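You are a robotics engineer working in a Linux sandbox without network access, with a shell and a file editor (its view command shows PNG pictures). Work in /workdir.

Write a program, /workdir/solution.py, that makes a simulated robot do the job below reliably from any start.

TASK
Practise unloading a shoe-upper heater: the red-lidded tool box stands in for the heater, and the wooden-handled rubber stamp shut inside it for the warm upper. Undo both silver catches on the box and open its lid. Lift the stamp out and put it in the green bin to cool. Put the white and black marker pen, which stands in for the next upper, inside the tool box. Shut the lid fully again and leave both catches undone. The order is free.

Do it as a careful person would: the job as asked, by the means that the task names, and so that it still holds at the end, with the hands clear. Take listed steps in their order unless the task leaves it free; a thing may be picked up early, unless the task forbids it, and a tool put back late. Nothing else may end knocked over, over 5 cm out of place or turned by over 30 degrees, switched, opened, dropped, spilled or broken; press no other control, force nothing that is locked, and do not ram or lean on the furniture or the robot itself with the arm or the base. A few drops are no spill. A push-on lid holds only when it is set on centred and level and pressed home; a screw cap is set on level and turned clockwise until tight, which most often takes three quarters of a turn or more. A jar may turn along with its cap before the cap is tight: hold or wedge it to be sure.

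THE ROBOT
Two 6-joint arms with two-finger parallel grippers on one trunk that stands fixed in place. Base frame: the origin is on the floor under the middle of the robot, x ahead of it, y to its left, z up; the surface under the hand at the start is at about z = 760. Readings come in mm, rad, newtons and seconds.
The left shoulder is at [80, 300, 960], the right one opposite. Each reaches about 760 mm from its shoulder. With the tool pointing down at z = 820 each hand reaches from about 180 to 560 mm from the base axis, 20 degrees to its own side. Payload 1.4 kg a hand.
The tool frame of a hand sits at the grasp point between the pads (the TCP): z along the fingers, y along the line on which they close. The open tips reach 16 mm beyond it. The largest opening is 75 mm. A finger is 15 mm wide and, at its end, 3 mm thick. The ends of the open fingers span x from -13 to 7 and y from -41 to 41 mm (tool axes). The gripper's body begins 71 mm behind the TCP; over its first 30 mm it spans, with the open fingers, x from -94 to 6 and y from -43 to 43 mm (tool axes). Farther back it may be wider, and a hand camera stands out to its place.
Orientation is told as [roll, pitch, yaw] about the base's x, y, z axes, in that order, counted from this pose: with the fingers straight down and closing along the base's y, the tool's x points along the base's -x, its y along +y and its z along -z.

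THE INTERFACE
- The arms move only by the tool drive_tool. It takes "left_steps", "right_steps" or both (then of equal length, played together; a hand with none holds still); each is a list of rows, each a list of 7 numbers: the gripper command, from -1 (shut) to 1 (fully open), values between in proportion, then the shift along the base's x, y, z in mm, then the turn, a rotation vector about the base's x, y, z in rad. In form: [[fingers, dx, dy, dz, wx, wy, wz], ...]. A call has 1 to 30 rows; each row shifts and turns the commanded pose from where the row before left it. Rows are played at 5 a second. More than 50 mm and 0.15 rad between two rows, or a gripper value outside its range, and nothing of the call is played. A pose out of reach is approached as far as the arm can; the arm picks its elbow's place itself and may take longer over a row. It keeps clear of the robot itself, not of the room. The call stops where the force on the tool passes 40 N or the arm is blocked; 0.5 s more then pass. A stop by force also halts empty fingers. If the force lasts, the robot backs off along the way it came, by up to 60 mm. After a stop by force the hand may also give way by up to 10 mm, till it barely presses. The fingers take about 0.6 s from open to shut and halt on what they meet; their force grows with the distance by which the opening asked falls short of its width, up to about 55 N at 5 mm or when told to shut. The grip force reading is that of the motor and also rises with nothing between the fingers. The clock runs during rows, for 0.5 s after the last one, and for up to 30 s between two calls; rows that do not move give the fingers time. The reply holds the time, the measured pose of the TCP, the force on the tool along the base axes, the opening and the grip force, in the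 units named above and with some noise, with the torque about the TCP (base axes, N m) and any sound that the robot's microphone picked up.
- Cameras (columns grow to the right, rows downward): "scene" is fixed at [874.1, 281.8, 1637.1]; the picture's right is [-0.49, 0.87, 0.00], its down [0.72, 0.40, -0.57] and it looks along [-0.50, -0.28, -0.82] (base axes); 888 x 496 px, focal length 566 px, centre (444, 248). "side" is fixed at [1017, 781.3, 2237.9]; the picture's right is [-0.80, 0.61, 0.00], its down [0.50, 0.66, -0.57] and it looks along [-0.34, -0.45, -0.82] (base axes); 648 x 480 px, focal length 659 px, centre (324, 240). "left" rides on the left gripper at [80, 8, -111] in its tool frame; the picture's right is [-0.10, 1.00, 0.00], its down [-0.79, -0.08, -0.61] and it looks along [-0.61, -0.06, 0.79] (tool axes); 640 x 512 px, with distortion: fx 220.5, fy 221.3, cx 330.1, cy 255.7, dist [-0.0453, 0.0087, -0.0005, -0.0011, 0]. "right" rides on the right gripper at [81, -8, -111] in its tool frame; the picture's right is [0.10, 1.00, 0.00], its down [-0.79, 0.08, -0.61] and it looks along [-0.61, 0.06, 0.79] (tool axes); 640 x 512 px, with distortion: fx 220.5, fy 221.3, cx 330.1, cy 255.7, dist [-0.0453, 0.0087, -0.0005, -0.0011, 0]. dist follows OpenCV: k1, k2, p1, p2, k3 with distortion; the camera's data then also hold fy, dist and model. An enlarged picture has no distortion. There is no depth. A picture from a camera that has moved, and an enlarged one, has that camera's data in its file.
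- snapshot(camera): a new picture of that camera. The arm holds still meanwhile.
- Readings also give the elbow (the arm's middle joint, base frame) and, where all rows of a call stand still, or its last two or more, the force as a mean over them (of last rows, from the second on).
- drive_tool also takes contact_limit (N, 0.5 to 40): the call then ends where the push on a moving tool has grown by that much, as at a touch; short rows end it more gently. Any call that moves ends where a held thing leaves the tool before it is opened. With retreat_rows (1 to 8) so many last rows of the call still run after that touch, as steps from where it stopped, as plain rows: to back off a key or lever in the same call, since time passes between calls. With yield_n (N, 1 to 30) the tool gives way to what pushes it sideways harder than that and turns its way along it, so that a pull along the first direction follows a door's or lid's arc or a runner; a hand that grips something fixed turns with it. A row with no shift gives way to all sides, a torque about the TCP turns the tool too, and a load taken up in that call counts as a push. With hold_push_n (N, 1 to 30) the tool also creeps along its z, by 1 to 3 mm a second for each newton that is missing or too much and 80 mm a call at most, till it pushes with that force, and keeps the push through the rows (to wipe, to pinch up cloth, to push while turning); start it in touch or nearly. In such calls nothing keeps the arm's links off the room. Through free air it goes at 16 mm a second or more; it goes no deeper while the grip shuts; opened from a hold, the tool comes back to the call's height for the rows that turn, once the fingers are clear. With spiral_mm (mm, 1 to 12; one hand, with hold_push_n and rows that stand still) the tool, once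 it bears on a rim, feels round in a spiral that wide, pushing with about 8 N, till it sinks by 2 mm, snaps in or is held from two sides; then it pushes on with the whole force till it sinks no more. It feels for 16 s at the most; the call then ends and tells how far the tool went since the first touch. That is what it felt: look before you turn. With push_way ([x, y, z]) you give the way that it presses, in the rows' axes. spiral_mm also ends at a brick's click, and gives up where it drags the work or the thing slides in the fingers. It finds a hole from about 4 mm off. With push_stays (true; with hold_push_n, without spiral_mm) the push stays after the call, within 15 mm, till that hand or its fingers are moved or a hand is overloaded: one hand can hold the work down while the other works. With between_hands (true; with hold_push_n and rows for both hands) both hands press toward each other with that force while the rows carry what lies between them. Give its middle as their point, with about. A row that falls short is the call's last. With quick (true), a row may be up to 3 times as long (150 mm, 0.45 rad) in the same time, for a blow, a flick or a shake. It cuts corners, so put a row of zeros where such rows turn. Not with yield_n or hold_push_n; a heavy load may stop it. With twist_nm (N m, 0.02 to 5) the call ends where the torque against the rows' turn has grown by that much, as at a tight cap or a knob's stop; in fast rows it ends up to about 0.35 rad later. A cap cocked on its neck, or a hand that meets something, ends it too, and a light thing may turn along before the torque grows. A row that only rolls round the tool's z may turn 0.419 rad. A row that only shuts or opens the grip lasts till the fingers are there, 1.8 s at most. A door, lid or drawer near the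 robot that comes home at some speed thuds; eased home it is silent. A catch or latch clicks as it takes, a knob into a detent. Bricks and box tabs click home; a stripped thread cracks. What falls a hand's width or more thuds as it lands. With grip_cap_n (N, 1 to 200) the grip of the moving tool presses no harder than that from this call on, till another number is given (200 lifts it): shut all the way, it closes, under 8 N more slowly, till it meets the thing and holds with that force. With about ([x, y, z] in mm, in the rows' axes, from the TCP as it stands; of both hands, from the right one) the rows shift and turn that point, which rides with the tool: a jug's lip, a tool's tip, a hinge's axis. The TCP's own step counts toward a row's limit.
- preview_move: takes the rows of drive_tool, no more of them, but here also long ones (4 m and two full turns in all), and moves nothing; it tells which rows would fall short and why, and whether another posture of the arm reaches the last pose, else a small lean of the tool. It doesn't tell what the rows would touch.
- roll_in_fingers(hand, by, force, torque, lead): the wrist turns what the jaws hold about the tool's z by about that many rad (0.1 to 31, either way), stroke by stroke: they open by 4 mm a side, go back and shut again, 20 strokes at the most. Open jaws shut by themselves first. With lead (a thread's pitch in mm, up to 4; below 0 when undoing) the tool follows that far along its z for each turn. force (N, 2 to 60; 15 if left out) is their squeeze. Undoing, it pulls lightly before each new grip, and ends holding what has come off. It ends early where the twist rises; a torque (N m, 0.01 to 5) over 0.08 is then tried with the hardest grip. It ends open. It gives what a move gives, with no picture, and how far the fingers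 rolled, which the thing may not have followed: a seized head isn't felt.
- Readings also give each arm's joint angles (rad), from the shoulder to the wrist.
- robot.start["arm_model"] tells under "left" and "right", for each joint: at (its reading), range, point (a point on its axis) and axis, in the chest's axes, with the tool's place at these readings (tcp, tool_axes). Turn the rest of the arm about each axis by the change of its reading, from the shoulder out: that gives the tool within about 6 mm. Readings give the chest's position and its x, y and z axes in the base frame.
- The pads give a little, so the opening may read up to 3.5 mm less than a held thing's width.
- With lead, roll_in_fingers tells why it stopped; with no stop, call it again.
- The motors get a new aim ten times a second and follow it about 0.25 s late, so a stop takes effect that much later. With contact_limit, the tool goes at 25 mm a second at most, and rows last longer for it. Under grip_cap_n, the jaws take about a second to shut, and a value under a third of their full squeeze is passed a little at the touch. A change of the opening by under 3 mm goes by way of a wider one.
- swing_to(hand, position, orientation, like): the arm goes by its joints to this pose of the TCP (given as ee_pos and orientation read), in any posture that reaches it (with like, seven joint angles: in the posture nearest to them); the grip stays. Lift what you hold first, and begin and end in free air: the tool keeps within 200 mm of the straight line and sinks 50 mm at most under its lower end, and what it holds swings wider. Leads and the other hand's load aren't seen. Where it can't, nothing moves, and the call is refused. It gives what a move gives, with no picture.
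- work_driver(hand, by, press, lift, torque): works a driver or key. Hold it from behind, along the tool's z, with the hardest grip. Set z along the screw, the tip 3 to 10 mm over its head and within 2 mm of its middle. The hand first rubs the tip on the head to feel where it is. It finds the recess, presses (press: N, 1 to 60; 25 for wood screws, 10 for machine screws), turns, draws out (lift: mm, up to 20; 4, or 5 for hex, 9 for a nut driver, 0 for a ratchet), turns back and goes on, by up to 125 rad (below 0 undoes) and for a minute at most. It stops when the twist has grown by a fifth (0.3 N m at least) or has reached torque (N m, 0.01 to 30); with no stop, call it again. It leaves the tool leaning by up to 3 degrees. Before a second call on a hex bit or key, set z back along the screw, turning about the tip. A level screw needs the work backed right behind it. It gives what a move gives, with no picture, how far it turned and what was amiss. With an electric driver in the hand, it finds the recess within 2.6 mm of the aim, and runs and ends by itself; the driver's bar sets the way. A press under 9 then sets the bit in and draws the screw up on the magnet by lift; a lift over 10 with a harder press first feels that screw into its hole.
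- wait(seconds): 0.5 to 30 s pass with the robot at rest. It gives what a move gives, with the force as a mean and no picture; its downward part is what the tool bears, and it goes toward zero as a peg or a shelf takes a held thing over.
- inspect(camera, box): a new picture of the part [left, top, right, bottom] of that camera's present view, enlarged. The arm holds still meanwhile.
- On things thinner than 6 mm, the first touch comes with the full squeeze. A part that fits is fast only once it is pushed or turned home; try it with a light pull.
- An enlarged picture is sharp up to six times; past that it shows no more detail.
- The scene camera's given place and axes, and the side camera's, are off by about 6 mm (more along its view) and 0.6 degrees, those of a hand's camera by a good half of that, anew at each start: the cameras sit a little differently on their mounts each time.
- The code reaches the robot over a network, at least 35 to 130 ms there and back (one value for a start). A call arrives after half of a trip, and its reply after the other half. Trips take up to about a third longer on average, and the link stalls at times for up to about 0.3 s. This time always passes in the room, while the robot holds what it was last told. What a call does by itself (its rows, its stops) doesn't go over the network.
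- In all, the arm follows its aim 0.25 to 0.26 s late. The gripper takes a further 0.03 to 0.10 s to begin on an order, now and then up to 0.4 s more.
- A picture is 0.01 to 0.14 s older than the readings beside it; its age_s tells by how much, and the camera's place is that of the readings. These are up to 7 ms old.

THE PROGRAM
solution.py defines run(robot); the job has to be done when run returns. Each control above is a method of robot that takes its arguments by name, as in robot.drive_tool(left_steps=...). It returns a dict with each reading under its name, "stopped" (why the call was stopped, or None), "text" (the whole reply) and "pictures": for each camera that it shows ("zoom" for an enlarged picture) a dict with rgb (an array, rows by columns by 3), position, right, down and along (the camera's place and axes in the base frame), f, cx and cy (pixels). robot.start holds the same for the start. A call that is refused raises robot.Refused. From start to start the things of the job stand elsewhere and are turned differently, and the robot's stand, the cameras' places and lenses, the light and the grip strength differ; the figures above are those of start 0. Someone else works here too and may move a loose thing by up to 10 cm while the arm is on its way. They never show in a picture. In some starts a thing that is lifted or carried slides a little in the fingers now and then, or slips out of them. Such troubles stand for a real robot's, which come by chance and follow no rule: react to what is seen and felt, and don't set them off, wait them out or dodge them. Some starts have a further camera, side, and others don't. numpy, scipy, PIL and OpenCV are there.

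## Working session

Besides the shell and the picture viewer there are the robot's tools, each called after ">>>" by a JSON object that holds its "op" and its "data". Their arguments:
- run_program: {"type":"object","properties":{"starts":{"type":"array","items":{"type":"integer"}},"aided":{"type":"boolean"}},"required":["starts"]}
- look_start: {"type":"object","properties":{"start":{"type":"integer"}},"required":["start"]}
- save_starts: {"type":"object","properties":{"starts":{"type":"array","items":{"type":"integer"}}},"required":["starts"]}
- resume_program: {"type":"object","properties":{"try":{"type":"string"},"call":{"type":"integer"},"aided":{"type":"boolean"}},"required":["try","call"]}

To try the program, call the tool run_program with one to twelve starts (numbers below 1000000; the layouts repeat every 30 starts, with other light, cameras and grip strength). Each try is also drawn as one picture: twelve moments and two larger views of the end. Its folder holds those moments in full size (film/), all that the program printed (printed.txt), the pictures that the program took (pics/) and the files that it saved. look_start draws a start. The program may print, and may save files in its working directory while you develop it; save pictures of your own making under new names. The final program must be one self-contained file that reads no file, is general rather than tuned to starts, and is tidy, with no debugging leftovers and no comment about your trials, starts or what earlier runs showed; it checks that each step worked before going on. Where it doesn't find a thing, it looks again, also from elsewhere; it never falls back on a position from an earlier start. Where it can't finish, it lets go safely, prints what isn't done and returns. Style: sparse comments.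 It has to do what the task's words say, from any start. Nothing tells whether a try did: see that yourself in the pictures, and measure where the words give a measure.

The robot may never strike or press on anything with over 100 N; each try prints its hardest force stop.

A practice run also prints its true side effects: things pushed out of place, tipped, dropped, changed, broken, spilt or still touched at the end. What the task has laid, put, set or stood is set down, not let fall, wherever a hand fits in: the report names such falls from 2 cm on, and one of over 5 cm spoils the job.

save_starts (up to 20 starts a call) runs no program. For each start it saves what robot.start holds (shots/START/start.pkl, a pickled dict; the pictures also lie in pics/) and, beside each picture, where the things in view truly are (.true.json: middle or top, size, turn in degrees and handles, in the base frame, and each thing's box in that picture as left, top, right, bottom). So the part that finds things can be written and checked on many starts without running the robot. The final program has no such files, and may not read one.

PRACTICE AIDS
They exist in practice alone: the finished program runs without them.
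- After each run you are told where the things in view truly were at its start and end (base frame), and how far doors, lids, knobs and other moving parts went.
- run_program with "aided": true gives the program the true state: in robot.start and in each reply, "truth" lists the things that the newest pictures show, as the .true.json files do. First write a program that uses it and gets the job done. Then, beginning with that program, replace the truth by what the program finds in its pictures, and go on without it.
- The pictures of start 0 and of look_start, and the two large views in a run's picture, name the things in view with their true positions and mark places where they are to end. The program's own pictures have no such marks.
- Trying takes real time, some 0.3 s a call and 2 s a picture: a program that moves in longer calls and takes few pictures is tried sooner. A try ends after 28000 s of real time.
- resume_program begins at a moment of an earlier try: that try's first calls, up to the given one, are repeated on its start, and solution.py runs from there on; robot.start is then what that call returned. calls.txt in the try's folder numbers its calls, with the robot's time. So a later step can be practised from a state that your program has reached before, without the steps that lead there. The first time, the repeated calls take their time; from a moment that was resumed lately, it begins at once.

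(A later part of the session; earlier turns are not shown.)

```bash
cd /workdir && cat src/belief.py src/scene.py
```

```text
CAMERA_MOUNT = {"left": nudge([80.4, 7.7, -110.9, -0.4965, -0.5473, 1.602]),
                "right": nudge([80.7, -7.8, -110.4, -0.534, -0.4838, 1.4155])}
# The open left gripper's outline as its own camera sees it, in the tool frame; the right is its mirror image.
GRIPPER_OUTLINE = [
    [[6.6, -62.4, -60.6], [6.1, -62.9, -53.4], [7.4, -45.0, -15.4], [6.3, -43.6, -4.9], [6.8, -40.2, 12.5]],
    [[5.7, -40.9, 15.5], [5.8, -37.8, 15.8]],
    [[3.5, -37.6, 15.6], [-6.4, -37.3, 13.9], [-47.9, -37.4, -45.2]],
    [[-38.8, 37.4, -34.8], [-5.8, 36.9, 12.6], [4.6, 37.3, 14.5]],
    [[5.9, 37.9, 15.8], [5.3, 40.8, 15.6]],
    [[6.8, 40.1, 11.9], [6.4, 43.4, -5.3], [7.9, 44.4, -15.1], [6.8, 59.9, -49.4], [6.4, 60.6, -69.3]],
    [[-0.3, -19.0, -70.5], [0.0, 0.5, -70.7]],
    [[0.4, 5.4, -59.7], [0.3, 26.4, -59.7]],
    [[-36.7, -27.7, -101.9], [-36.7, -27.7, -92.2]],
    [[-36.8, 27.4, -93.1], [-36.8, 27.4, -102.4]]]


def gripper_edges(hand):
    pieces = [np.linspace(p, q, int(np.clip(np.linalg.norm(np.subtract(q, p)) / 3, 2, 8)) + 1)
              for line in GRIPPER_OUTLINE for p, q in zip(line, line[1:])]
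    a, b = np.vstack([p[1:] for p in pieces]), np.vstack([p[:-1] for p in pieces])
    if hand == "right":
        a, b = b * [1, -1, 1], a * [1, -1, 1]
    return a, b, np.full(len(a), HAND_EDGE)


class Belief:
    """Kalman filter over the box's place, its lid's angle and the errors of arms and cameras."""

    PLAY = np.array([1.8, 1.8, 1.8, 0.005, 0.005, 0.005])

    def __init__(self):
        spreads = {"box": [15, 15, 0.06], "lid": [0.002]}
        for camera in ("scene", "side"):
            spreads[camera] = [4, 4, 7, 0.007, 0.007, 0.007]
        for hand in SIDE:
            spreads[hand, "joints"] = np.radians([0.8, 0.9, 0.9, 2.2, 1.8, 3.5])
            spreads[hand, "root"] = [3, 3, 2]
            spreads[hand, "mount"] = [2.5, 2.5, 4.5, 0.004, 0.004, 0.004]
            spreads[hand, "play"] = self.PLAY
        ends = np.cumsum([len(s) for s in spreads.values()])
        self.part = {key: slice(end - len(s), end) for (key, s), end in zip(spreads.items(), ends)}
        self.x = np.zeros(ends[-1])
        self.spreads = np.concatenate(list(spreads.values()))
        self.P = np.diag(self.spreads ** 2)
        self.seen_at = {hand: np.zeros(6) for hand in SIDE}

    def box_at(self, x):
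        bx, by, yaw = x[self.part["box"]]
        return pose(turn([0, 0, yaw]), [bx, by, TABLE_Z])

    @property
    def box(self):
        return self.box_at(self.x)

    @property
    def lid(self):
        return self.x[self.part["lid"]][0]

    def reset(self, key, value, spread):
        part = self.part[key]
        self.x[part] = value
        self.P[part, :] = self.P[:, part] = 0
        self.loosen(key, spread)

    def loosen(self, key, spread):
        self.P[self.part[key], self.part[key]] += np.diag(np.square(spread))

    def likeness(self, hand, q):
        return 0.9 * np.exp(-np.sum((q - self.seen_at[hand]) ** 2, axis=-1) / 0.8)

    def tool(self, hand, q, x=None, play=None):
        """Where the tool truly is when the joints read q."""
        x = self.x if x is None else x
        play = self.likeness(hand, q) if play is None else play
        T = shifted(tool_pose(hand, q + x[self.part[hand, "joints"]]), x[self.part[hand, "root"]])
        return T @ nudge(play * x[self.part[hand, "play"]])

    def reading_for(self, hand, T):
        """The joint readings at which the tool truly is at T."""
        offsets = self.x[self.part[hand, "joints"]]
        T = shifted(T, -self.x[self.part[hand, "root"]])
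        play = self.likeness(hand, joints_for(hand, T)[0] - offsets) * self.x[self.part[hand, "play"]]
        return joints_for(hand, T @ inverse(nudge(play)))[0] - offsets

    def absorb(self, G, change, information):
        S = G @ self.P @ G.T
        gain = self.P @ G.T
        self.x = self.x + gain @ np.linalg.solve(S, change)
        self.P = self.P - gain @ np.linalg.solve(information @ S + np.eye(len(S)), information) @ gain.T
        self.P = (self.P + self.P.T) / 2

    def see_gripper(self, hand, view):
        part = self.part[hand, "mount"]
        edges = gripper_edges(hand)
        fit = fit_edges(view, lambda x: edges,
                        lambda x, points, kind: apply(inverse(CAMERA_MOUNT[hand] @ nudge(self.x[part] + x)), points),
                        self.P[part, part], 20)
        if fit.share > 0.7:
            self.absorb(np.eye(len(self.x))[part], fit.x, fit.information)

    def camera_model(self, camera, view, q):
        """The camera's pose as a function of the state."""
        if camera not in SIDE:
            given = view.T
            return lambda x: given @ nudge(x[self.part[camera]])
        part, keep = self.part[camera, "play"], self.likeness(camera, q)
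        self.x[part] *= keep
        self.P[part, :] *= keep
        self.P[:, part] *= keep
        self.loosen((camera, "play"), self.PLAY * np.sqrt(1 - keep ** 2))
        self.seen_at[camera] = q
        return lambda x: self.tool(camera, q, x, 1.0) @ CAMERA_MOUNT[camera] @ nudge(x[self.part[camera, "mount"]])

    def see_box(self, camera, camera_at, view):
        """Fits the box's edges. If a hand's view fits far better once its calibration is doubted, the doubt is kept."""
        start, lid = inverse(self.box) @ camera_at(self.x), self.lid
        _, G = slopes(lambda x: np.r_[nudge_of(inverse(self.box_at(x) @ start) @ camera_at(x)), x[self.part["lid"]]],
                      self.x)

        def placed(x, points, kind):
            points = np.where(kind[:, None] == BODY_EDGE, points, apply(lid_pose(x[6]), points))
            return apply(inverse(start @ nudge(x)), points)

        def fit_with(P):
            return best_fit(view, lambda x: box_edges((start @ nudge(x))[:3, 3], lid + x[6]), placed, G @ P @ G.T)

        P, fit, wide = self.P, fit_with(self.P), ""
        if camera in SIDE and fit.share < 0.7:
            doubt = np.zeros(len(self.x))
            for key in ("joints", "root", "play"):
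                doubt[self.part[camera, key]] = self.spreads[self.part[camera, key]] ** 2
            freer = fit_with(P + np.diag(doubt))
            if freer.count > 1.2 * fit.count + 5 and freer.share > 0.6:
                P, fit, wide = P + np.diag(doubt), freer, "wide"
        surprise = fit.x @ np.linalg.solve(G @ P @ G.T, fit.x)
        good = fit.count >= 25 and fit.share >= 0.5 and (surprise < 60 or fit.share > 0.7)
        note(f"   fit n={fit.count} share={fit.share:.2f} surprise={surprise:.0f} d={fit.x[:3].round(1)} {np.degrees(fit.x[3:]).round(1)} {wide}")
        if good:
            self.P = P
            self.absorb(G, fit.x, fit.information)
        return good


def plan_view(view, image, low, high, z, cell):
    """An image resampled on a level grid (rows along y), and where the picture shows that grid."""
    x, y = np.meshgrid(np.arange(low[0], high[0], cell), np.arange(low[1], high[1], cell))
    pixels = view.project(np.stack([x, y, np.full(x.shape, z)], -1))
    return view.sample(pixels, image), view.shows(pixels)


def find_box(views):
    """x, y and yaw of the largest lid-shaped red patch, with its front toward the robot."""
    low, high, cell = np.array([0.0, -800.0]), np.array([1200.0, 800.0]), 8.0
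    evidence = 0
    for view in views:
        red, shown = plan_view(view, redness(view.soft), low, high, TABLE_Z + 160, cell)
        evidence = evidence + (2 * red - 1) * shown
    x, y = np.meshgrid(*[np.arange(-36, 37) * cell] * 2)
    best = (0.0, None)
    for yaw in np.radians(np.arange(0, 180, 2.5)):
        along, across = x * np.cos(yaw) + y * np.sin(yaw), y * np.cos(yaw) - x * np.sin(yaw)
        out = np.maximum(np.abs(along) - BOX_HALF[0], np.abs(across) - BOX_HALF[1])
        kernel = np.clip(-out / 10, -1, 1) * (out < 35)
        score = cv2.filter2D(np.float32(evidence), -1, np.float32(kernel / np.abs(kernel).sum()))
        row, col = np.unravel_index(score.argmax(), score.shape)
        if score[row, col] > best[0]:
            place = low + cell * np.array([col, row])
            away = place @ [-np.sin(yaw), np.cos(yaw)] > 0
            best = (score[row, col], np.r_[place, yaw if away else yaw - np.pi])
    return best[1] if best[0] > 0.35 else None
POSTURES = np.random.default_rng(2).uniform([-0.4, -0.4, 0.6, -1.3, 0.7, -1.7], [1.1, 1.3, 2.6, 1.4, 2.4, 1.7], (60000, 6))
GAZE = unit([0, -0.4, 1])
# Places to look from and at, in the frame of the box as it was found.
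BOX_SIGHTS = [("left", [-60, -260, 380], [0, 0, 150]), ("left", [200, -260, 330], [0, 0, 150])]
BENCH_SIGHTS = [("right", [380, -60, 330], [240, 0, 40]), ("right", [310, 130, 330], [200, 130, 30])]
MORE_SIGHTS = [("right", [220, 150, 340], [120, 200, 0]), ("right", [330, 20, 230], [340, 80, 0]),
               ("left", [30, -110, 330], [10, 10, 20]), ("right", [120, -30, 330], [20, 0, 0]),
               ("left", [150, -230, 250], [180, -130, 0])]


def inside(frame, half, T):
    return T is not None and (np.abs(apply(inverse(frame), T[:3, 3])[:2]) < half).all()


class Scene:
    """What is known of the box and the things round it."""

    def __init__(self, robot):
        self.rig = Rig(robot)
        self.belief = self.rig.belief
        self.where = {PEN: None, STAMP: None, BIN: None}
        self.lost_at = dict.fromkeys(self.where, np.zeros(2))
        self.set_down = {PEN: False, STAMP: False}
        self.pressed_catches = set()
        self.home, self.bench_views = None, []

    @property
    def box(self):
        return self.belief.box

    @property
    def lid_is_open(self):
        return self.belief.lid > 1

    @property
    def box_is_aside(self):
        shift, angle = gap_between(self.box, self.home)
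        return shift > 28 or angle > 0.2

    def stamp_is_in_bin(self):
        return self.where[BIN] is not None and inside(self.where[BIN], BIN_HALF - 8, self.where[STAMP])

    def pen_is_in_box(self):
        return inside(self.box, BOX_HALF - 8, self.where[PEN])

    def containers(self, lid=None):
        blocks = box_blocks(self.box, self.belief.lid if lid is None else lid)
        if self.where[BIN] is not None:
            blocks += tub(shifted(self.where[BIN], -UP * BIN_HEIGHT / 2), BIN_HALF, 4, FLOOR, BIN_HEIGHT)
        return blocks

    def space(self, hand, lid=None, without=None, mate_joints=REST):
        """The room for an arm; the cluttered back of the bench counts as solid."""
        blocks, back = self.containers(lid), 290.0
        if lid and self.box_is_aside and not self.lid_is_open:
            blocks += box_blocks(self.home, lid)
        for shape in (PEN, STAMP):
            T, balls = self.where[shape], shape.balls
            if T is not None:
                back = max(back, apply(inverse(self.home), T[:3, 3])[1] + 70)
                if shape is not without:
                    blocks.append(block(T, (balls[:, :3] - balls[:, 3:]).min(0), (balls[:, :3] + balls[:, 3:]).max(0)))
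        blocks.append(block(self.home, [-900, back, 0], [600, 900, 420]))
        return Space(self.rig, hand, blocks, mate_joints)

    def swing(self, hand, q):
        if np.abs(self.rig.joints(hand) - q).max() > 0.03:
            self.space(hand, mate_joints=self.rig.joints(other(hand))).go(q)

    def reach(self, hand, T):
        """Takes one tool to a pose through free air, with the other arm out of the way."""
        self.swing(other(hand), REST)
        self.swing(hand, joints_for(hand, T)[0])

    def look_from(self, hand, eye, target):
        eye, target = apply(self.home, [eye, target])
        C = tool_pose(hand, POSTURES) @ CAMERA_MOUNT[hand]
        askew = np.arccos((unit(target - C[:, :3, 3]) * (C[:, :3, :3] @ GAZE)).sum(1))
        cost = (np.linalg.norm(C[:, :3, 3] - eye, axis=1) / 60 + (askew / 0.3) ** 2
                + np.linalg.norm((POSTURES - self.rig.joints(hand)) * JOINT_COST, axis=1))
        T = tool_pose(hand, POSTURES[np.argsort(cost)[:1000]])
        cost = self.space(hand).rate(T[:, None], np.sort(cost)[:1000], 45, 35)
        if np.isinf(cost.min()):
            raise Trouble("there is no place to look from")
        self.reach(hand, T[cost.argmin()])
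        return self.rig.look(hand)

    def overview(self):
        return [self.rig.look(camera) for camera in self.rig.fixed_cameras]

    def take_box_at(self, place):
        self.belief.reset("box", place, [15, 15, 0.06])
        for camera in self.rig.fixed_cameras + list(SIDE):
            self.rig.look(camera)
        self.home = self.box

    def come_to_box(self, hand, T):
        """Takes a tool near the shut box, makes sure that this still stands there, and gives the hand's view."""
        self.reach(hand, T)
        place = find_box([self.rig.look(camera, calibrate=False) for camera in self.rig.fixed_cameras])
        shift = 0 if place is None else np.linalg.norm(place[:2] - self.box[:2, 3])
        view = self.rig.look(hand, calibrate=shift < 50)
        note("come_to_box", round(shift), view.fitted)
        if shift > 30 and not view.fitted and not self.overview()[0].fitted:
            self.take_box_at(place)
            raise Trouble("the tool box is no longer where it was")
        return view

    def survey(self):
        rig = self.rig
        for hand in SIDE:
            rig.aim_anew(hand)
        place = find_box([View(rig.picture(camera)) for camera in rig.fixed_cameras])
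        if place is None:
            for hand in SIDE:
                rig.glide(hand, shifted(rig.tool(hand), (TABLE_Z + 260 - rig.tool(hand)[2, 3]) * UP), 25)
                rig.play(hand, [REST])
            place = find_box([View(rig.picture(camera)) for camera in rig.fixed_cameras + list(SIDE)])
        if place is None:
            raise Trouble("the tool box can't be seen")
        self.take_box_at(place)
        self.bench_views = [self.look_from(*sight) for sight in BENCH_SIGHTS]
        for sight in BOX_SIGHTS:
            self.look_from(*sight)
        self.bench_views += self.overview()
        self.home = self.box
        for shape in (BIN, PEN):
            self.where[shape] = self.spot(shape, self.bench_views, apply(self.box, [200, 50, 0]), 350)
            note("survey", shape.name, off(self, shape))

    def spot(self, shape, views, middle, reach):
        blocks = box_blocks(self.box, self.belief.lid) if shape is BIN else self.containers()
        return find(shape, views, blocks + TRUNK, middle, reach, self.where[shape])

    def lose(self, shape, T):
        self.where[shape], self.lost_at[shape] = None, apply(inverse(self.home), T[:3, 3])[:2]

    def seek(self, shape):
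        """Looks for a thing from one place after another, beginning where it was lost."""
        for sight in sorted(BENCH_SIGHTS + MORE_SIGHTS, key=lambda sight: np.linalg.norm(sight[2][:2] - self.lost_at[shape])):
            views = [self.look_from(*sight), self.rig.look("scene")]
            self.where[shape] = self.spot(shape, views, apply(self.home, [150, 30, 0]), 420)
            note("seek", shape.name, off(self, shape))
            if self.where[shape] is not None:
                return
        raise Trouble(f"the {shape.name} can't be found")

    def look_again(self, hand, shapes, forget=True):
        """Finds things anew near where they were; a small one that isn't seen may be forgotten."""
        views = [self.rig.look(hand), self.rig.look("scene")]
        for shape in shapes:
            if self.where[shape] is not None:
                found = self.spot(shape, views, self.where[shape][:3, 3], 140)
                if found is not None:
                    self.where[shape] = found
                elif forget and shape is not BIN:
                    self.lose(shape, self.where[shape])
                note("again", shape.name, found is not None and off(self, shape))

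    def bareness(self, points):
        """From 0 to 1, how surely the bench is bare at these points; the pen's own place counts as bare."""
        wood, count = 0.0, 0.05
        for view in self.bench_views:
            pixels = view.project(points)
            shown = view.shows(pixels) & np.isinf(first_hit(self.containers(0), view.eye, unit(points - view.eye)))
            wood, count = wood + shown * woodness(view.sample(pixels)), count + shown
        return wood / count

    def place_box(self, pictures):
        """Finds the box anew after it may have been shifted."""
        for spread in ([3, 3, 0.012], [15, 15, 0.06]):
            self.belief.loosen("box", spread)
            if [self.rig.look(*shot).fitted for shot in pictures.items()][0]:
                break
        note("place_box", spread, truth(self))

    def read_lid(self, hand):
        """Tells from where the red is whether the lid is open or shut, and places the box anew."""
        pictures = {camera: self.rig.picture(camera) for camera in self.rig.fixed_cameras + [hand]}
        views = [self.rig.look(*shot, False) for shot in pictures.items()]
        red = []
        for angle in (0, LID_OPEN):
            points = apply(self.box @ lid_pose(angle), np.stack(grid(np.arange(-170, 171, 10), np.arange(-90, 50, 10), [155]), 1))
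            red.append(np.concatenate([redness(view.sample(view.project(points)))[view.shows(view.project(points))]
                                       for view in views] + [[0]]).mean())
        self.belief.reset("lid", LID_OPEN * (red[1] > red[0]), [0.002])
        note("read_lid", np.round(red, 2).tolist())
        self.place_box(pictures)

    def lid_is_ajar(self):
        """Measures the angle of the lowered lid."""
        self.belief.reset("lid", 0, [0.05])
        self.look_from(*BOX_SIGHTS[1])
        self.overview()
        angle = self.belief.lid
        note("ajar", np.degrees(angle).round(2))
        self.belief.reset("lid", 0, [0.002])
        return angle > np.radians(2.5)
```

```bash
cd /workdir && cat src/things.py src/grasps.py src/coll.py
```

```text
def against_flanks(channel, cell, operation):
    """A channel over what is left of it once narrow light or dark stripes are wiped out."""
    disc = cv2.getStructuringElement(cv2.MORPH_ELLIPSE, (int(18 / cell) * 2 + 1,) * 2)
    return (channel + 8) / (cv2.morphologyEx(channel, operation, disc) + 8)


def pen_white(rgb, cell, on_bench):
    pale = ramp(np.ptp(rgb, axis=-1) / (rgb.max(-1) + 1), 0.36, 0.2)
    return pale * ramp(against_flanks(rgb[..., 2], cell, cv2.MORPH_OPEN), 1.3, 1.9) * ramp(rgb.max(-1), 70, 100)


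def pen_black(rgb, cell, on_bench):
    warmth = (rgb[..., :2].max(-1) - rgb[..., 2]) / (rgb.max(-1) + 15)
    grey = ramp(warmth / np.clip(np.percentile(warmth, 65), 0.2, 0.45), 0.7, 0.35) * ramp(warmth, -0.4, -0.25)
    darker = ramp(against_flanks(rgb[..., 0], cell, cv2.MORPH_CLOSE), 0.68, 0.5)
    on_floor = (1 + darker) / 2 * (1 - redness(rgb)) * (1 - greenness(rgb))
    return ramp(rgb.max(-1), 170, 110) * np.where(on_bench, grey, on_floor)


def stamp_wood(rgb, cell, on_bench):
    wood = woodness(rgb)
    hue = (rgb[..., 1] - rgb[..., 2]) / np.maximum(rgb[..., 0] - rgb[..., 2], 1)
    bench = on_bench & (wood > 0.9)
    usual = np.median(hue[bench]) if bench.mean() > 0.2 else 0.66
    return wood * np.where(on_bench, ramp(usual - hue, 0.06, 0.14), 1)


def bin_green(rgb, cell, on_bench):
    r, g, b = np.moveaxis(rgb, -1, 0)
    return ramp((g - r) / (g + 12), -0.03, 0.06) * ramp((g - b) / (g + 12), 0.1, 0.2)


def cuboid(low, high):
    return np.array(grid(*zip(low, high)), float).T


def turned_part(profile, axis):
    a = np.arange(12) * np.pi / 6
    return np.roll(np.vstack([np.c_[np.full(12, at), r * np.cos(a), r * np.sin(a)] for at, r in profile]), axis, 1)


def grid(*values):
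    return [a.ravel() for a in np.meshgrid(*values, indexing="ij")]


class Shape:
    """parts: convex pieces by colour; rests: the poses in which it can lie; balls: its bulk; widths: in a sound grip."""

    def __init__(self, name, size, parts, rests, balls=(), widths=None):
        self.name, self.size, self.parts, self.rests = name, size, parts, rests
        self.balls, self.widths = np.array(balls, float), widths


PEN = Shape(
    "marker pen", 70,
    {pen_white: [turned_part([(-59, 8.3), (21, 8.3)], 0)],
     pen_black: [turned_part([(24, 9), (66, 9)], 0), turned_part([(-68, 7), (-62, 7)], 0)]},
    [pose(p=[0, 0, 9])], [[x, 0, 0, 9] for x in range(-60, 61, 15)], (11, 22))
STAMP = Shape(
    "stamp", 50,
    {stamp_wood: [cuboid([-30, -15.5, -35], [30, 15.5, -17]), turned_part([(-17, 8), (0, 6.5)], 2),
                  turned_part([(0, 6.5), (17, 14), (24, 15), (32, 12.5), (38.5, 4)], 2)]},
    [pose(p=[0, 0, 39]), pose(turn([np.pi / 2, 0, 0]), [0, 0, 16]), pose(turn([0, 1.95, 0]), [0, 0, 23])],
    [[x, y, -29, 10] for x in (-22, 0, 22) for y in (-7, 7)] + [[0, 0, -5, 9], [0, 0, 23, 16]], (8, 40))
BIN = Shape(
    "green bin", 100,
    {bin_green: [cuboid([-48, -70, -35], [48, 68, -3]), cuboid([-54, 66, -10], [54, 74, 35]),
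                 cuboid([-54, -72, -10], [-47, 74, 35]), cuboid([47, -72, -10], [54, 74, 35])]},
    [pose(p=[0, 0, 35])])
BIN_HALF, BIN_HEIGHT, FLOOR = np.array([55.0, 75.0]), 70.0, 4.0


def first_hit(blocks, eye, rays):
    """How far each ray runs before it meets a block."""
    nearest = np.full(rays.shape[:-1], np.inf)
    for into, half in blocks:
        start, way = apply(into, eye), rays @ into[:3, :3].T + 1e-9
        t0, t1 = (-half - start) / way, (half - start) / way
        enter, leave = np.minimum(t0, t1).max(-1), np.maximum(t0, t1).min(-1)
        nearest = np.where((enter < leave) & (enter > 0), np.minimum(nearest, enter), nearest)
    return nearest


def evidence_for(shape, view, points, cell, blocks):
    """For each colour of a shape, from -1 to 1, whether a grid of points shows it; 0 where they are hidden."""
    pixels = view.project(points)
    hit = first_hit(blocks, view.eye, unit(points - view.eye))
    shown = view.shows(pixels, 1) & (hit > np.linalg.norm(points - view.eye, axis=-1))
    on_bench = ndimage.binary_dilation(np.isinf(hit), iterations=int(6 / cell))
    rgb = view.sample(pixels)
    return [np.float32((2 * colour(rgb, cell, on_bench) - 1) * shown) for colour in shape.parts], shown


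def silhouette(pieces, size):
    mask = np.zeros((size, size), np.uint8)
    for pixels in pieces:
        cv2.fillConvexPoly(mask, cv2.convexHull(np.int32((pixels + size // 2) * 16)), 1, cv2.LINE_8, 4)
    return mask


def fringe(mask, cell):
    away = cv2.distanceTransform(1 - mask, cv2.DIST_L2, 3) * cell
    return (away > 3.5) & (away < 14)


class Patch:
    """The part of a view round a point, straightened and to scale."""

    def __init__(self, shape, view, point, blocks):
        self.shape, self.cell, self.size = shape, shape.size / 55, 181
        self.into = inverse(pose(axes(point - view.eye, view.T[:3, 1]), view.eye))
        distance = np.linalg.norm(point - view.eye)
        self.focal = distance / self.cell
        u, v = np.meshgrid(*[np.arange(self.size) - self.size // 2] * 2)
        rays = unit(np.stack([u, v, np.full(u.shape, self.focal)], -1)) @ self.into[:3, :3]
        depth = np.minimum(distance, (TABLE_Z + 10 - view.eye[2]) / np.minimum(rays[..., 2:], -1e-3))
        self.evidence, self.shown = evidence_for(shape, view, view.eye + rays * depth, self.cell, blocks)
        self.weight = min(1.0, 300 / distance)

    def masks(self, T):
        local = [[apply(self.into @ T, piece) for piece in pieces] for pieces in self.shape.parts.values()]
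        masks = [silhouette([p[:, :2] / p[:, 2:] * self.focal for p in pieces], self.size) for pieces in local]
        return [mask * (sum(masks) == 1) for mask in masks]

    def score(self, T):
        return self.weight * sum(cv2.mean(e, mask)[0] * cv2.countNonZero(mask) for e, mask in zip(self.evidence, self.masks(T)))

    def tally(self, T):
        """For each colour: the area that shows it as expected, the area that shows or spills over, the whole area."""
        leeway = np.stack(grid([0, -3, 3, -6, 6], [0, -3, 3, -6, 6]), 1) @ self.into[:2, :3]
        masks = self.masks(max(shifted(T, leeway), key=self.score))
        around = fringe(np.max(masks, 0), self.cell)
        return self.weight * np.array([
            [(e[mask > 0] >= 0).sum() - (~self.shown[mask > 0]).sum(),
             self.shown[mask > 0].sum() + (e[around & fringe(mask, self.cell)] > 0).sum(), mask.sum()]
            for e, mask in zip(self.evidence, masks)])


def resting(place, rest):
    return pose(turn([0, 0, place[2]]), [place[0], place[1], TABLE_Z]) @ rest


def likely_places(shape, views, blocks, middle, reach):
    """Peaks of the match between the views, laid flat on the bench, and the shape from above."""
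    cell = shape.size / 20
    x, y = np.meshgrid(*[np.arange(m - reach - shape.size, m + reach + shape.size, cell) for m in middle[:2]])
    points = np.stack([x, y, np.full(x.shape, TABLE_Z + min(rest[2, 3] for rest in shape.rests))], -1)
    evidence = sum(np.array(evidence_for(shape, view, points, cell, blocks)[0]).clip(0) for view in views)
    yaws, scores = np.radians(np.arange(0, 360, 10)), []
    for yaw in yaws:
        T = resting([0, 0, yaw], shape.rests[0])
        masks = [silhouette([apply(T, piece)[:, :2] / cell for piece in pieces], 53) for pieces in shape.parts.values()]
        scores.append(sum(cv2.filter2D(e, -1, np.float32(mask - 0.6 * fringe(mask, cell))) for e, mask in zip(evidence, masks)))
    best = np.max(scores, 0) * (np.hypot(x - middle[0], y - middle[1]) < reach)
    peaks = np.argwhere((best == ndimage.maximum_filter(best, 25)) & (best > 0.3 * best.max()) & (best > 0))
    peaks = sorted(map(tuple, peaks), key=lambda peak: -best[peak])[:5]
    return [np.array([x[peak], y[peak], yaws[np.argmax([score[peak] for score in scores])]]) for peak in peaks]


def climb(score, place, steps, size):
    best = score(place)
    ways = np.array([[1, 0, 0], [0, 1, 0], [0.7, 0.7, 0], [0.7, -0.7, 0], [0, 0, 1.5 / size]])
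    for step in steps:
        for _ in range(8):
            tries = place + step * np.vstack([ways, -ways])
            scores = [score(p) for p in tries]
            if max(scores) <= best:
                break
            best, place = max(scores), tries[np.argmax(scores)]
    return best, place


def fit_shape(shape, views, blocks, guess, rests, yaws, least_match):
    """The pose near a guess that covers a thing's colours best, and from 0 to 1 how surely it is that thing."""
    floor = FLOOR * (distance_to(blocks, np.r_[guess[:2], TABLE_Z + 2]) < 0) * UP
    patches = [Patch(shape, view, resting(guess, shape.rests[-1])[:3, 3] + floor, blocks) for view in views]
    fits = []
    for rest in rests:
        def score(place):
            T = shifted(resting(place, rest), floor)
            return sum(patch.score(T) for patch in patches)

        _, place = max((climb(score, guess + [0, 0, yaw], (9, 4), shape.size) for yaw in yaws), key=lambda fit: fit[0])
        value, place = climb(score, place, (2, 0.7), shape.size)
        fits.append((value * (1.0 if rest is shape.rests[0] else 0.9), shifted(resting(place, rest), floor)))
    value, T = max(fits, key=lambda fit: fit[0])
    right, shown, whole = sum(patch.tally(T) for patch in patches).T
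    match, share = np.exp(np.log((right + 0.03 * whole) / (shown + 0.06 * whole)).mean()), right.sum() / whole.sum()
    note(f"   {shape.name} {T[:3, 3]} match {match:.2f} share {share:.2f}", [int(fit[0]) for fit in fits], level=2, cand=(T, match, share))
    return T, match * share ** 0.3 * (match > least_match and share > 0.2)


def find(shape, views, blocks, middle, reach, last=None):
    """The pose of a thing at rest within reach of a point, or None. Its last pose has a head start."""
    yaws = [0.0] if len(shape.parts) > 1 else np.arange(8) * np.pi / 4
    fits = [(None, 1e-9)] + [fit_shape(shape, views, blocks, guess, shape.rests, yaws, 0.64)
                             for guess in likely_places(shape, views, blocks, middle, reach)]
    if last is not None:
        rest = max(shape.rests, key=lambda rest: np.abs(rest[2, :3]) @ np.abs(last[2, :3]))
        level = np.abs(rest[2, ::2]).argmin() * 2
        yaw = np.arctan2(*last[1::-1, level]) - np.arctan2(*rest[1::-1, level])
        T, sureness = fit_shape(shape, views, blocks, np.r_[last[:2, 3], yaw], [rest], [0.0], 0.55)
        fits.append((T, 1.2 * sureness))
    return max(fits, key=lambda fit: fit[1])[0]
TIP = np.array([3.0, 0.0, 16.0])
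KNOB = np.array([0.0, 0.0, 23.0])
KNOB_IN_TOOL = np.array([-6.0, 0.0, 1.0])


def with_tip(R, point, tip=TIP):
    return pose(R, point - (R @ np.asarray(tip, float)[..., None])[..., 0])


def euler(order, *degrees):
    angles = np.stack(np.broadcast_arrays(*degrees), -1)
    return Rotation.from_euler(order, angles.reshape(-1, 3), degrees=True).as_matrix().reshape(angles.shape + (3,))


def leaning(tilt, heading, roll=0.0):
    """Tool axes tilted from straight down toward a heading (from +y toward -x), the camera behind unless rolled."""
    return euler("ZXZ", heading, tilt, roll) @ axes(-UP, [-1, 0, 0])


def both_ways(*values):
    return [0, *values, *np.negative(values)]


def lowest_fingertip(R, opening):
    return (R @ cuboid([-4, -opening / 2 - 2.5, 16], [6, opening / 2 + 2.5, 16]).T)[..., 2, :].min(-1)


def on_bar(along, pitch, lean, flip, depth=None):
    """Tool poses on a bar along x; without a depth, the fingertips end 8 mm below its axis."""
    R = euler("XYZ", lean, pitch, flip) @ axes(-UP, [0, 1, 0])
    back = (8 + lowest_fingertip(R, 17)) / R[:, 2, 2] if depth is None else np.full(len(R), 16.0 - depth)
    return pose(R, np.outer(along, [1, 0, 0]) - R[..., 2] * back[:, None])


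def pen_grasps(T):
    """Tool poses on a lying pen, their cost, and the pen's pose in the tool once the jaws have turned it square."""
    along, pitch, lean, flip, skew = grid(both_ways(22, 42, 52, 61), both_ways(10, 20, 30, 40, 45, 50, 55, 60),
                                          both_ways(7, 14, 20, 25, 30, 35), [0, 180], both_ways(10, 20, 30))
    hold, spot = on_bar(along, pitch, lean, flip), np.outer(along, [1, 0, 0])
    cost = ((np.abs(along) - 20) / 25) ** 2 + (pitch / 60) ** 2 + (lean / 13) ** 2 + (skew / 20) ** 2
    return (T @ with_tip(euler("ZXZ", skew, 0, 0), spot, spot) @ hold, cost,
            inverse(hold) @ pose(euler("XYZ", lean, 0, 0)))


def stamp_grasps(T):
    tilt, heading, roll = grid(np.arange(0, 56, 5), np.arange(0, 360, 10), np.arange(-180, 180, 30))
    R = leaning(tilt, heading, roll)
    knob = apply(T, KNOB)
    grasps = with_tip(R, knob + UP * 3 * (T[2, 2] < 0.7), KNOB_IN_TOOL)
    return grasps, (tilt / 45) ** 2 + (R[:, 2, 1] / 0.5) ** 2, inverse(grasps) @ T


GRASPS = {PEN: pen_grasps, STAMP: stamp_grasps}


def places_for(held, spots, spot_cost, carried):
    """Poses of a held thing, now with the axes carried, when it is set down on spots, and their cost."""
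    leans = np.arange(-30, 31, 10) if held.shape is PEN else [0]
    k, yaw, lean = grid(np.arange(len(spots)), np.arange(0, 360, 7.5), leans)
    R = euler("ZXZ", yaw, lean, 0)
    if held.shape is STAMP:
        up = UP if carried[2, 2] > 0.6 else unit(carried[2] * [1, 1, 0])
        R = R @ axes(up, np.cross(up, [0.3, 0.5, 0.8])).T
    height = -(held.shape.balls[:, :3] @ R[:, 2].T - held.shape.balls[:, 3:]).min(0)
    tools = pose(R) @ inverse(held.in_tool)
    height = np.maximum(height, -tools[:, 2, 3] - lowest_fingertip(tools[:, :3, :3], held.shape.widths[1]))
    return pose(R, spots[k] + np.outer(height, UP)), spot_cost[k] + (lean / 30) ** 2


def ways_up(T, heights):
    """For each pose, first the way straight up from it, then the way back along the fingers."""
    back = UP - (T[:, :3, 2] * [1, 1, 0]) / np.maximum(-T[:, 2:3, 2], 0.6)
    return np.concatenate([np.stack([shifted(T, height * way) for height in heights], 1) for way in (UP, back)])
FINGER_BALLS = np.array([
    [3, 1.5, 12, 4], [2, 2, 2, 5], [-8, 2, 0, 5], [1, 3, -12, 6], [-11, 3, -12, 6], [-23, 3, -14, 6],
    [-2, 7, -28, 9], [-20, 7, -28, 9], [-38, 7, -30, 9], [-5, 12, -48, 12], [-30, 12, -50, 12],
    [-55, 12, -50, 12], [-80, 12, -61, 12], [-5, 14, -62, 12]], float)
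HAND_BALLS = np.array(
    [[x, y, -76, 14] for x in (-82, -57, -32, -7) for y in (-32, 0, 32)]
    + [[-44, 0, z, 32] for z in (-105, -135, -166)] + [[-85, 0, -105, 17]]
    + [[x, 0, -119, 10] for x in (5, 25, 45, 65)] + [[88, 0, -120, 22]], float)
WRIST_BALLS = np.array([[-40, 0, 0, 35], [-62, 0, 0, 38], [-45, 0, -40, 34], [0, 0, -74, 44]], float)
FOREARM_BALLS = np.array([[0, 0, 0, 48], [-45, 0, 45, 42], [-38, 0, 90, 36], [-28, 0, 130, 34],
                          [-19, 0, 170, 34], [-9, 0, 210, 36]], float)
UPPER_BALLS = np.array([[0, 0, z, 38] for z in (110, 160, 210)], float)
FINGERS = 2 * len(FINGER_BALLS)


def tool_balls(opening, load=None):
    finger = FINGER_BALLS + [0, opening / 2, 0, 0]
    return np.vstack([finger, finger * [1, -1, 1, 1]] + ([] if load is None else [load]) + [HAND_BALLS])


def arm_balls(hand, q, opening, load=None):
    """Centres and radii of balls that cover the arm: fingers first, then what they hold."""
    parts = list(zip(arm_frames(hand, q)[::-1], (tool_balls(opening, load), WRIST_BALLS, FOREARM_BALLS, UPPER_BALLS)))
    centres = [balls[:, :3] @ np.swapaxes(T[..., :3, :3], -1, -2) + T[..., None, :3, 3] for T, balls in parts]
    return np.concatenate(centres, -2), np.concatenate([balls[:, 3] for _, balls in parts])


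def block(T, low, high):
    low, high = np.array(low, float), np.array(high, float)
    return inverse(T @ pose(p=(low + high) / 2)), (high - low) / 2


def distance_to(blocks, points):
    flat = points.reshape(-1, 3)
    nearest = np.full(len(flat), np.inf)
    for into, half in blocks:
        x, y, z = np.abs(into[:3, :3] @ flat.T + into[:3, 3:]) - half[:, None]
        outside = np.sqrt(np.maximum(x, 0) ** 2 + np.maximum(y, 0) ** 2 + np.maximum(z, 0) ** 2)
        nearest = np.minimum(nearest, outside + np.minimum(np.maximum(np.maximum(x, y), z), 0))
    return nearest.reshape(points.shape[:-1])


def hide_arm(view, centres, radii):
    """Marks in a view what an arm covers."""
    local = apply(inverse(view.T), centres)
    pixels = view.pixels_of(local)
    sizes = radii * view.focal[0] / np.maximum(local[:, 2], 1) + 4
    ahead = local[:, 2] > radii + 35
    for (u, v), size in zip(pixels[ahead], sizes[ahead]):
        cv2.circle(view.hidden, (int(u), int(v)), int(size), 1.0, -1)
    for finger in np.split(np.arange(FINGERS), 2):
        if ahead[finger].all():
            cv2.fillConvexPoly(view.hidden, cv2.convexHull(np.int32(pixels[finger])), 1.0)
```

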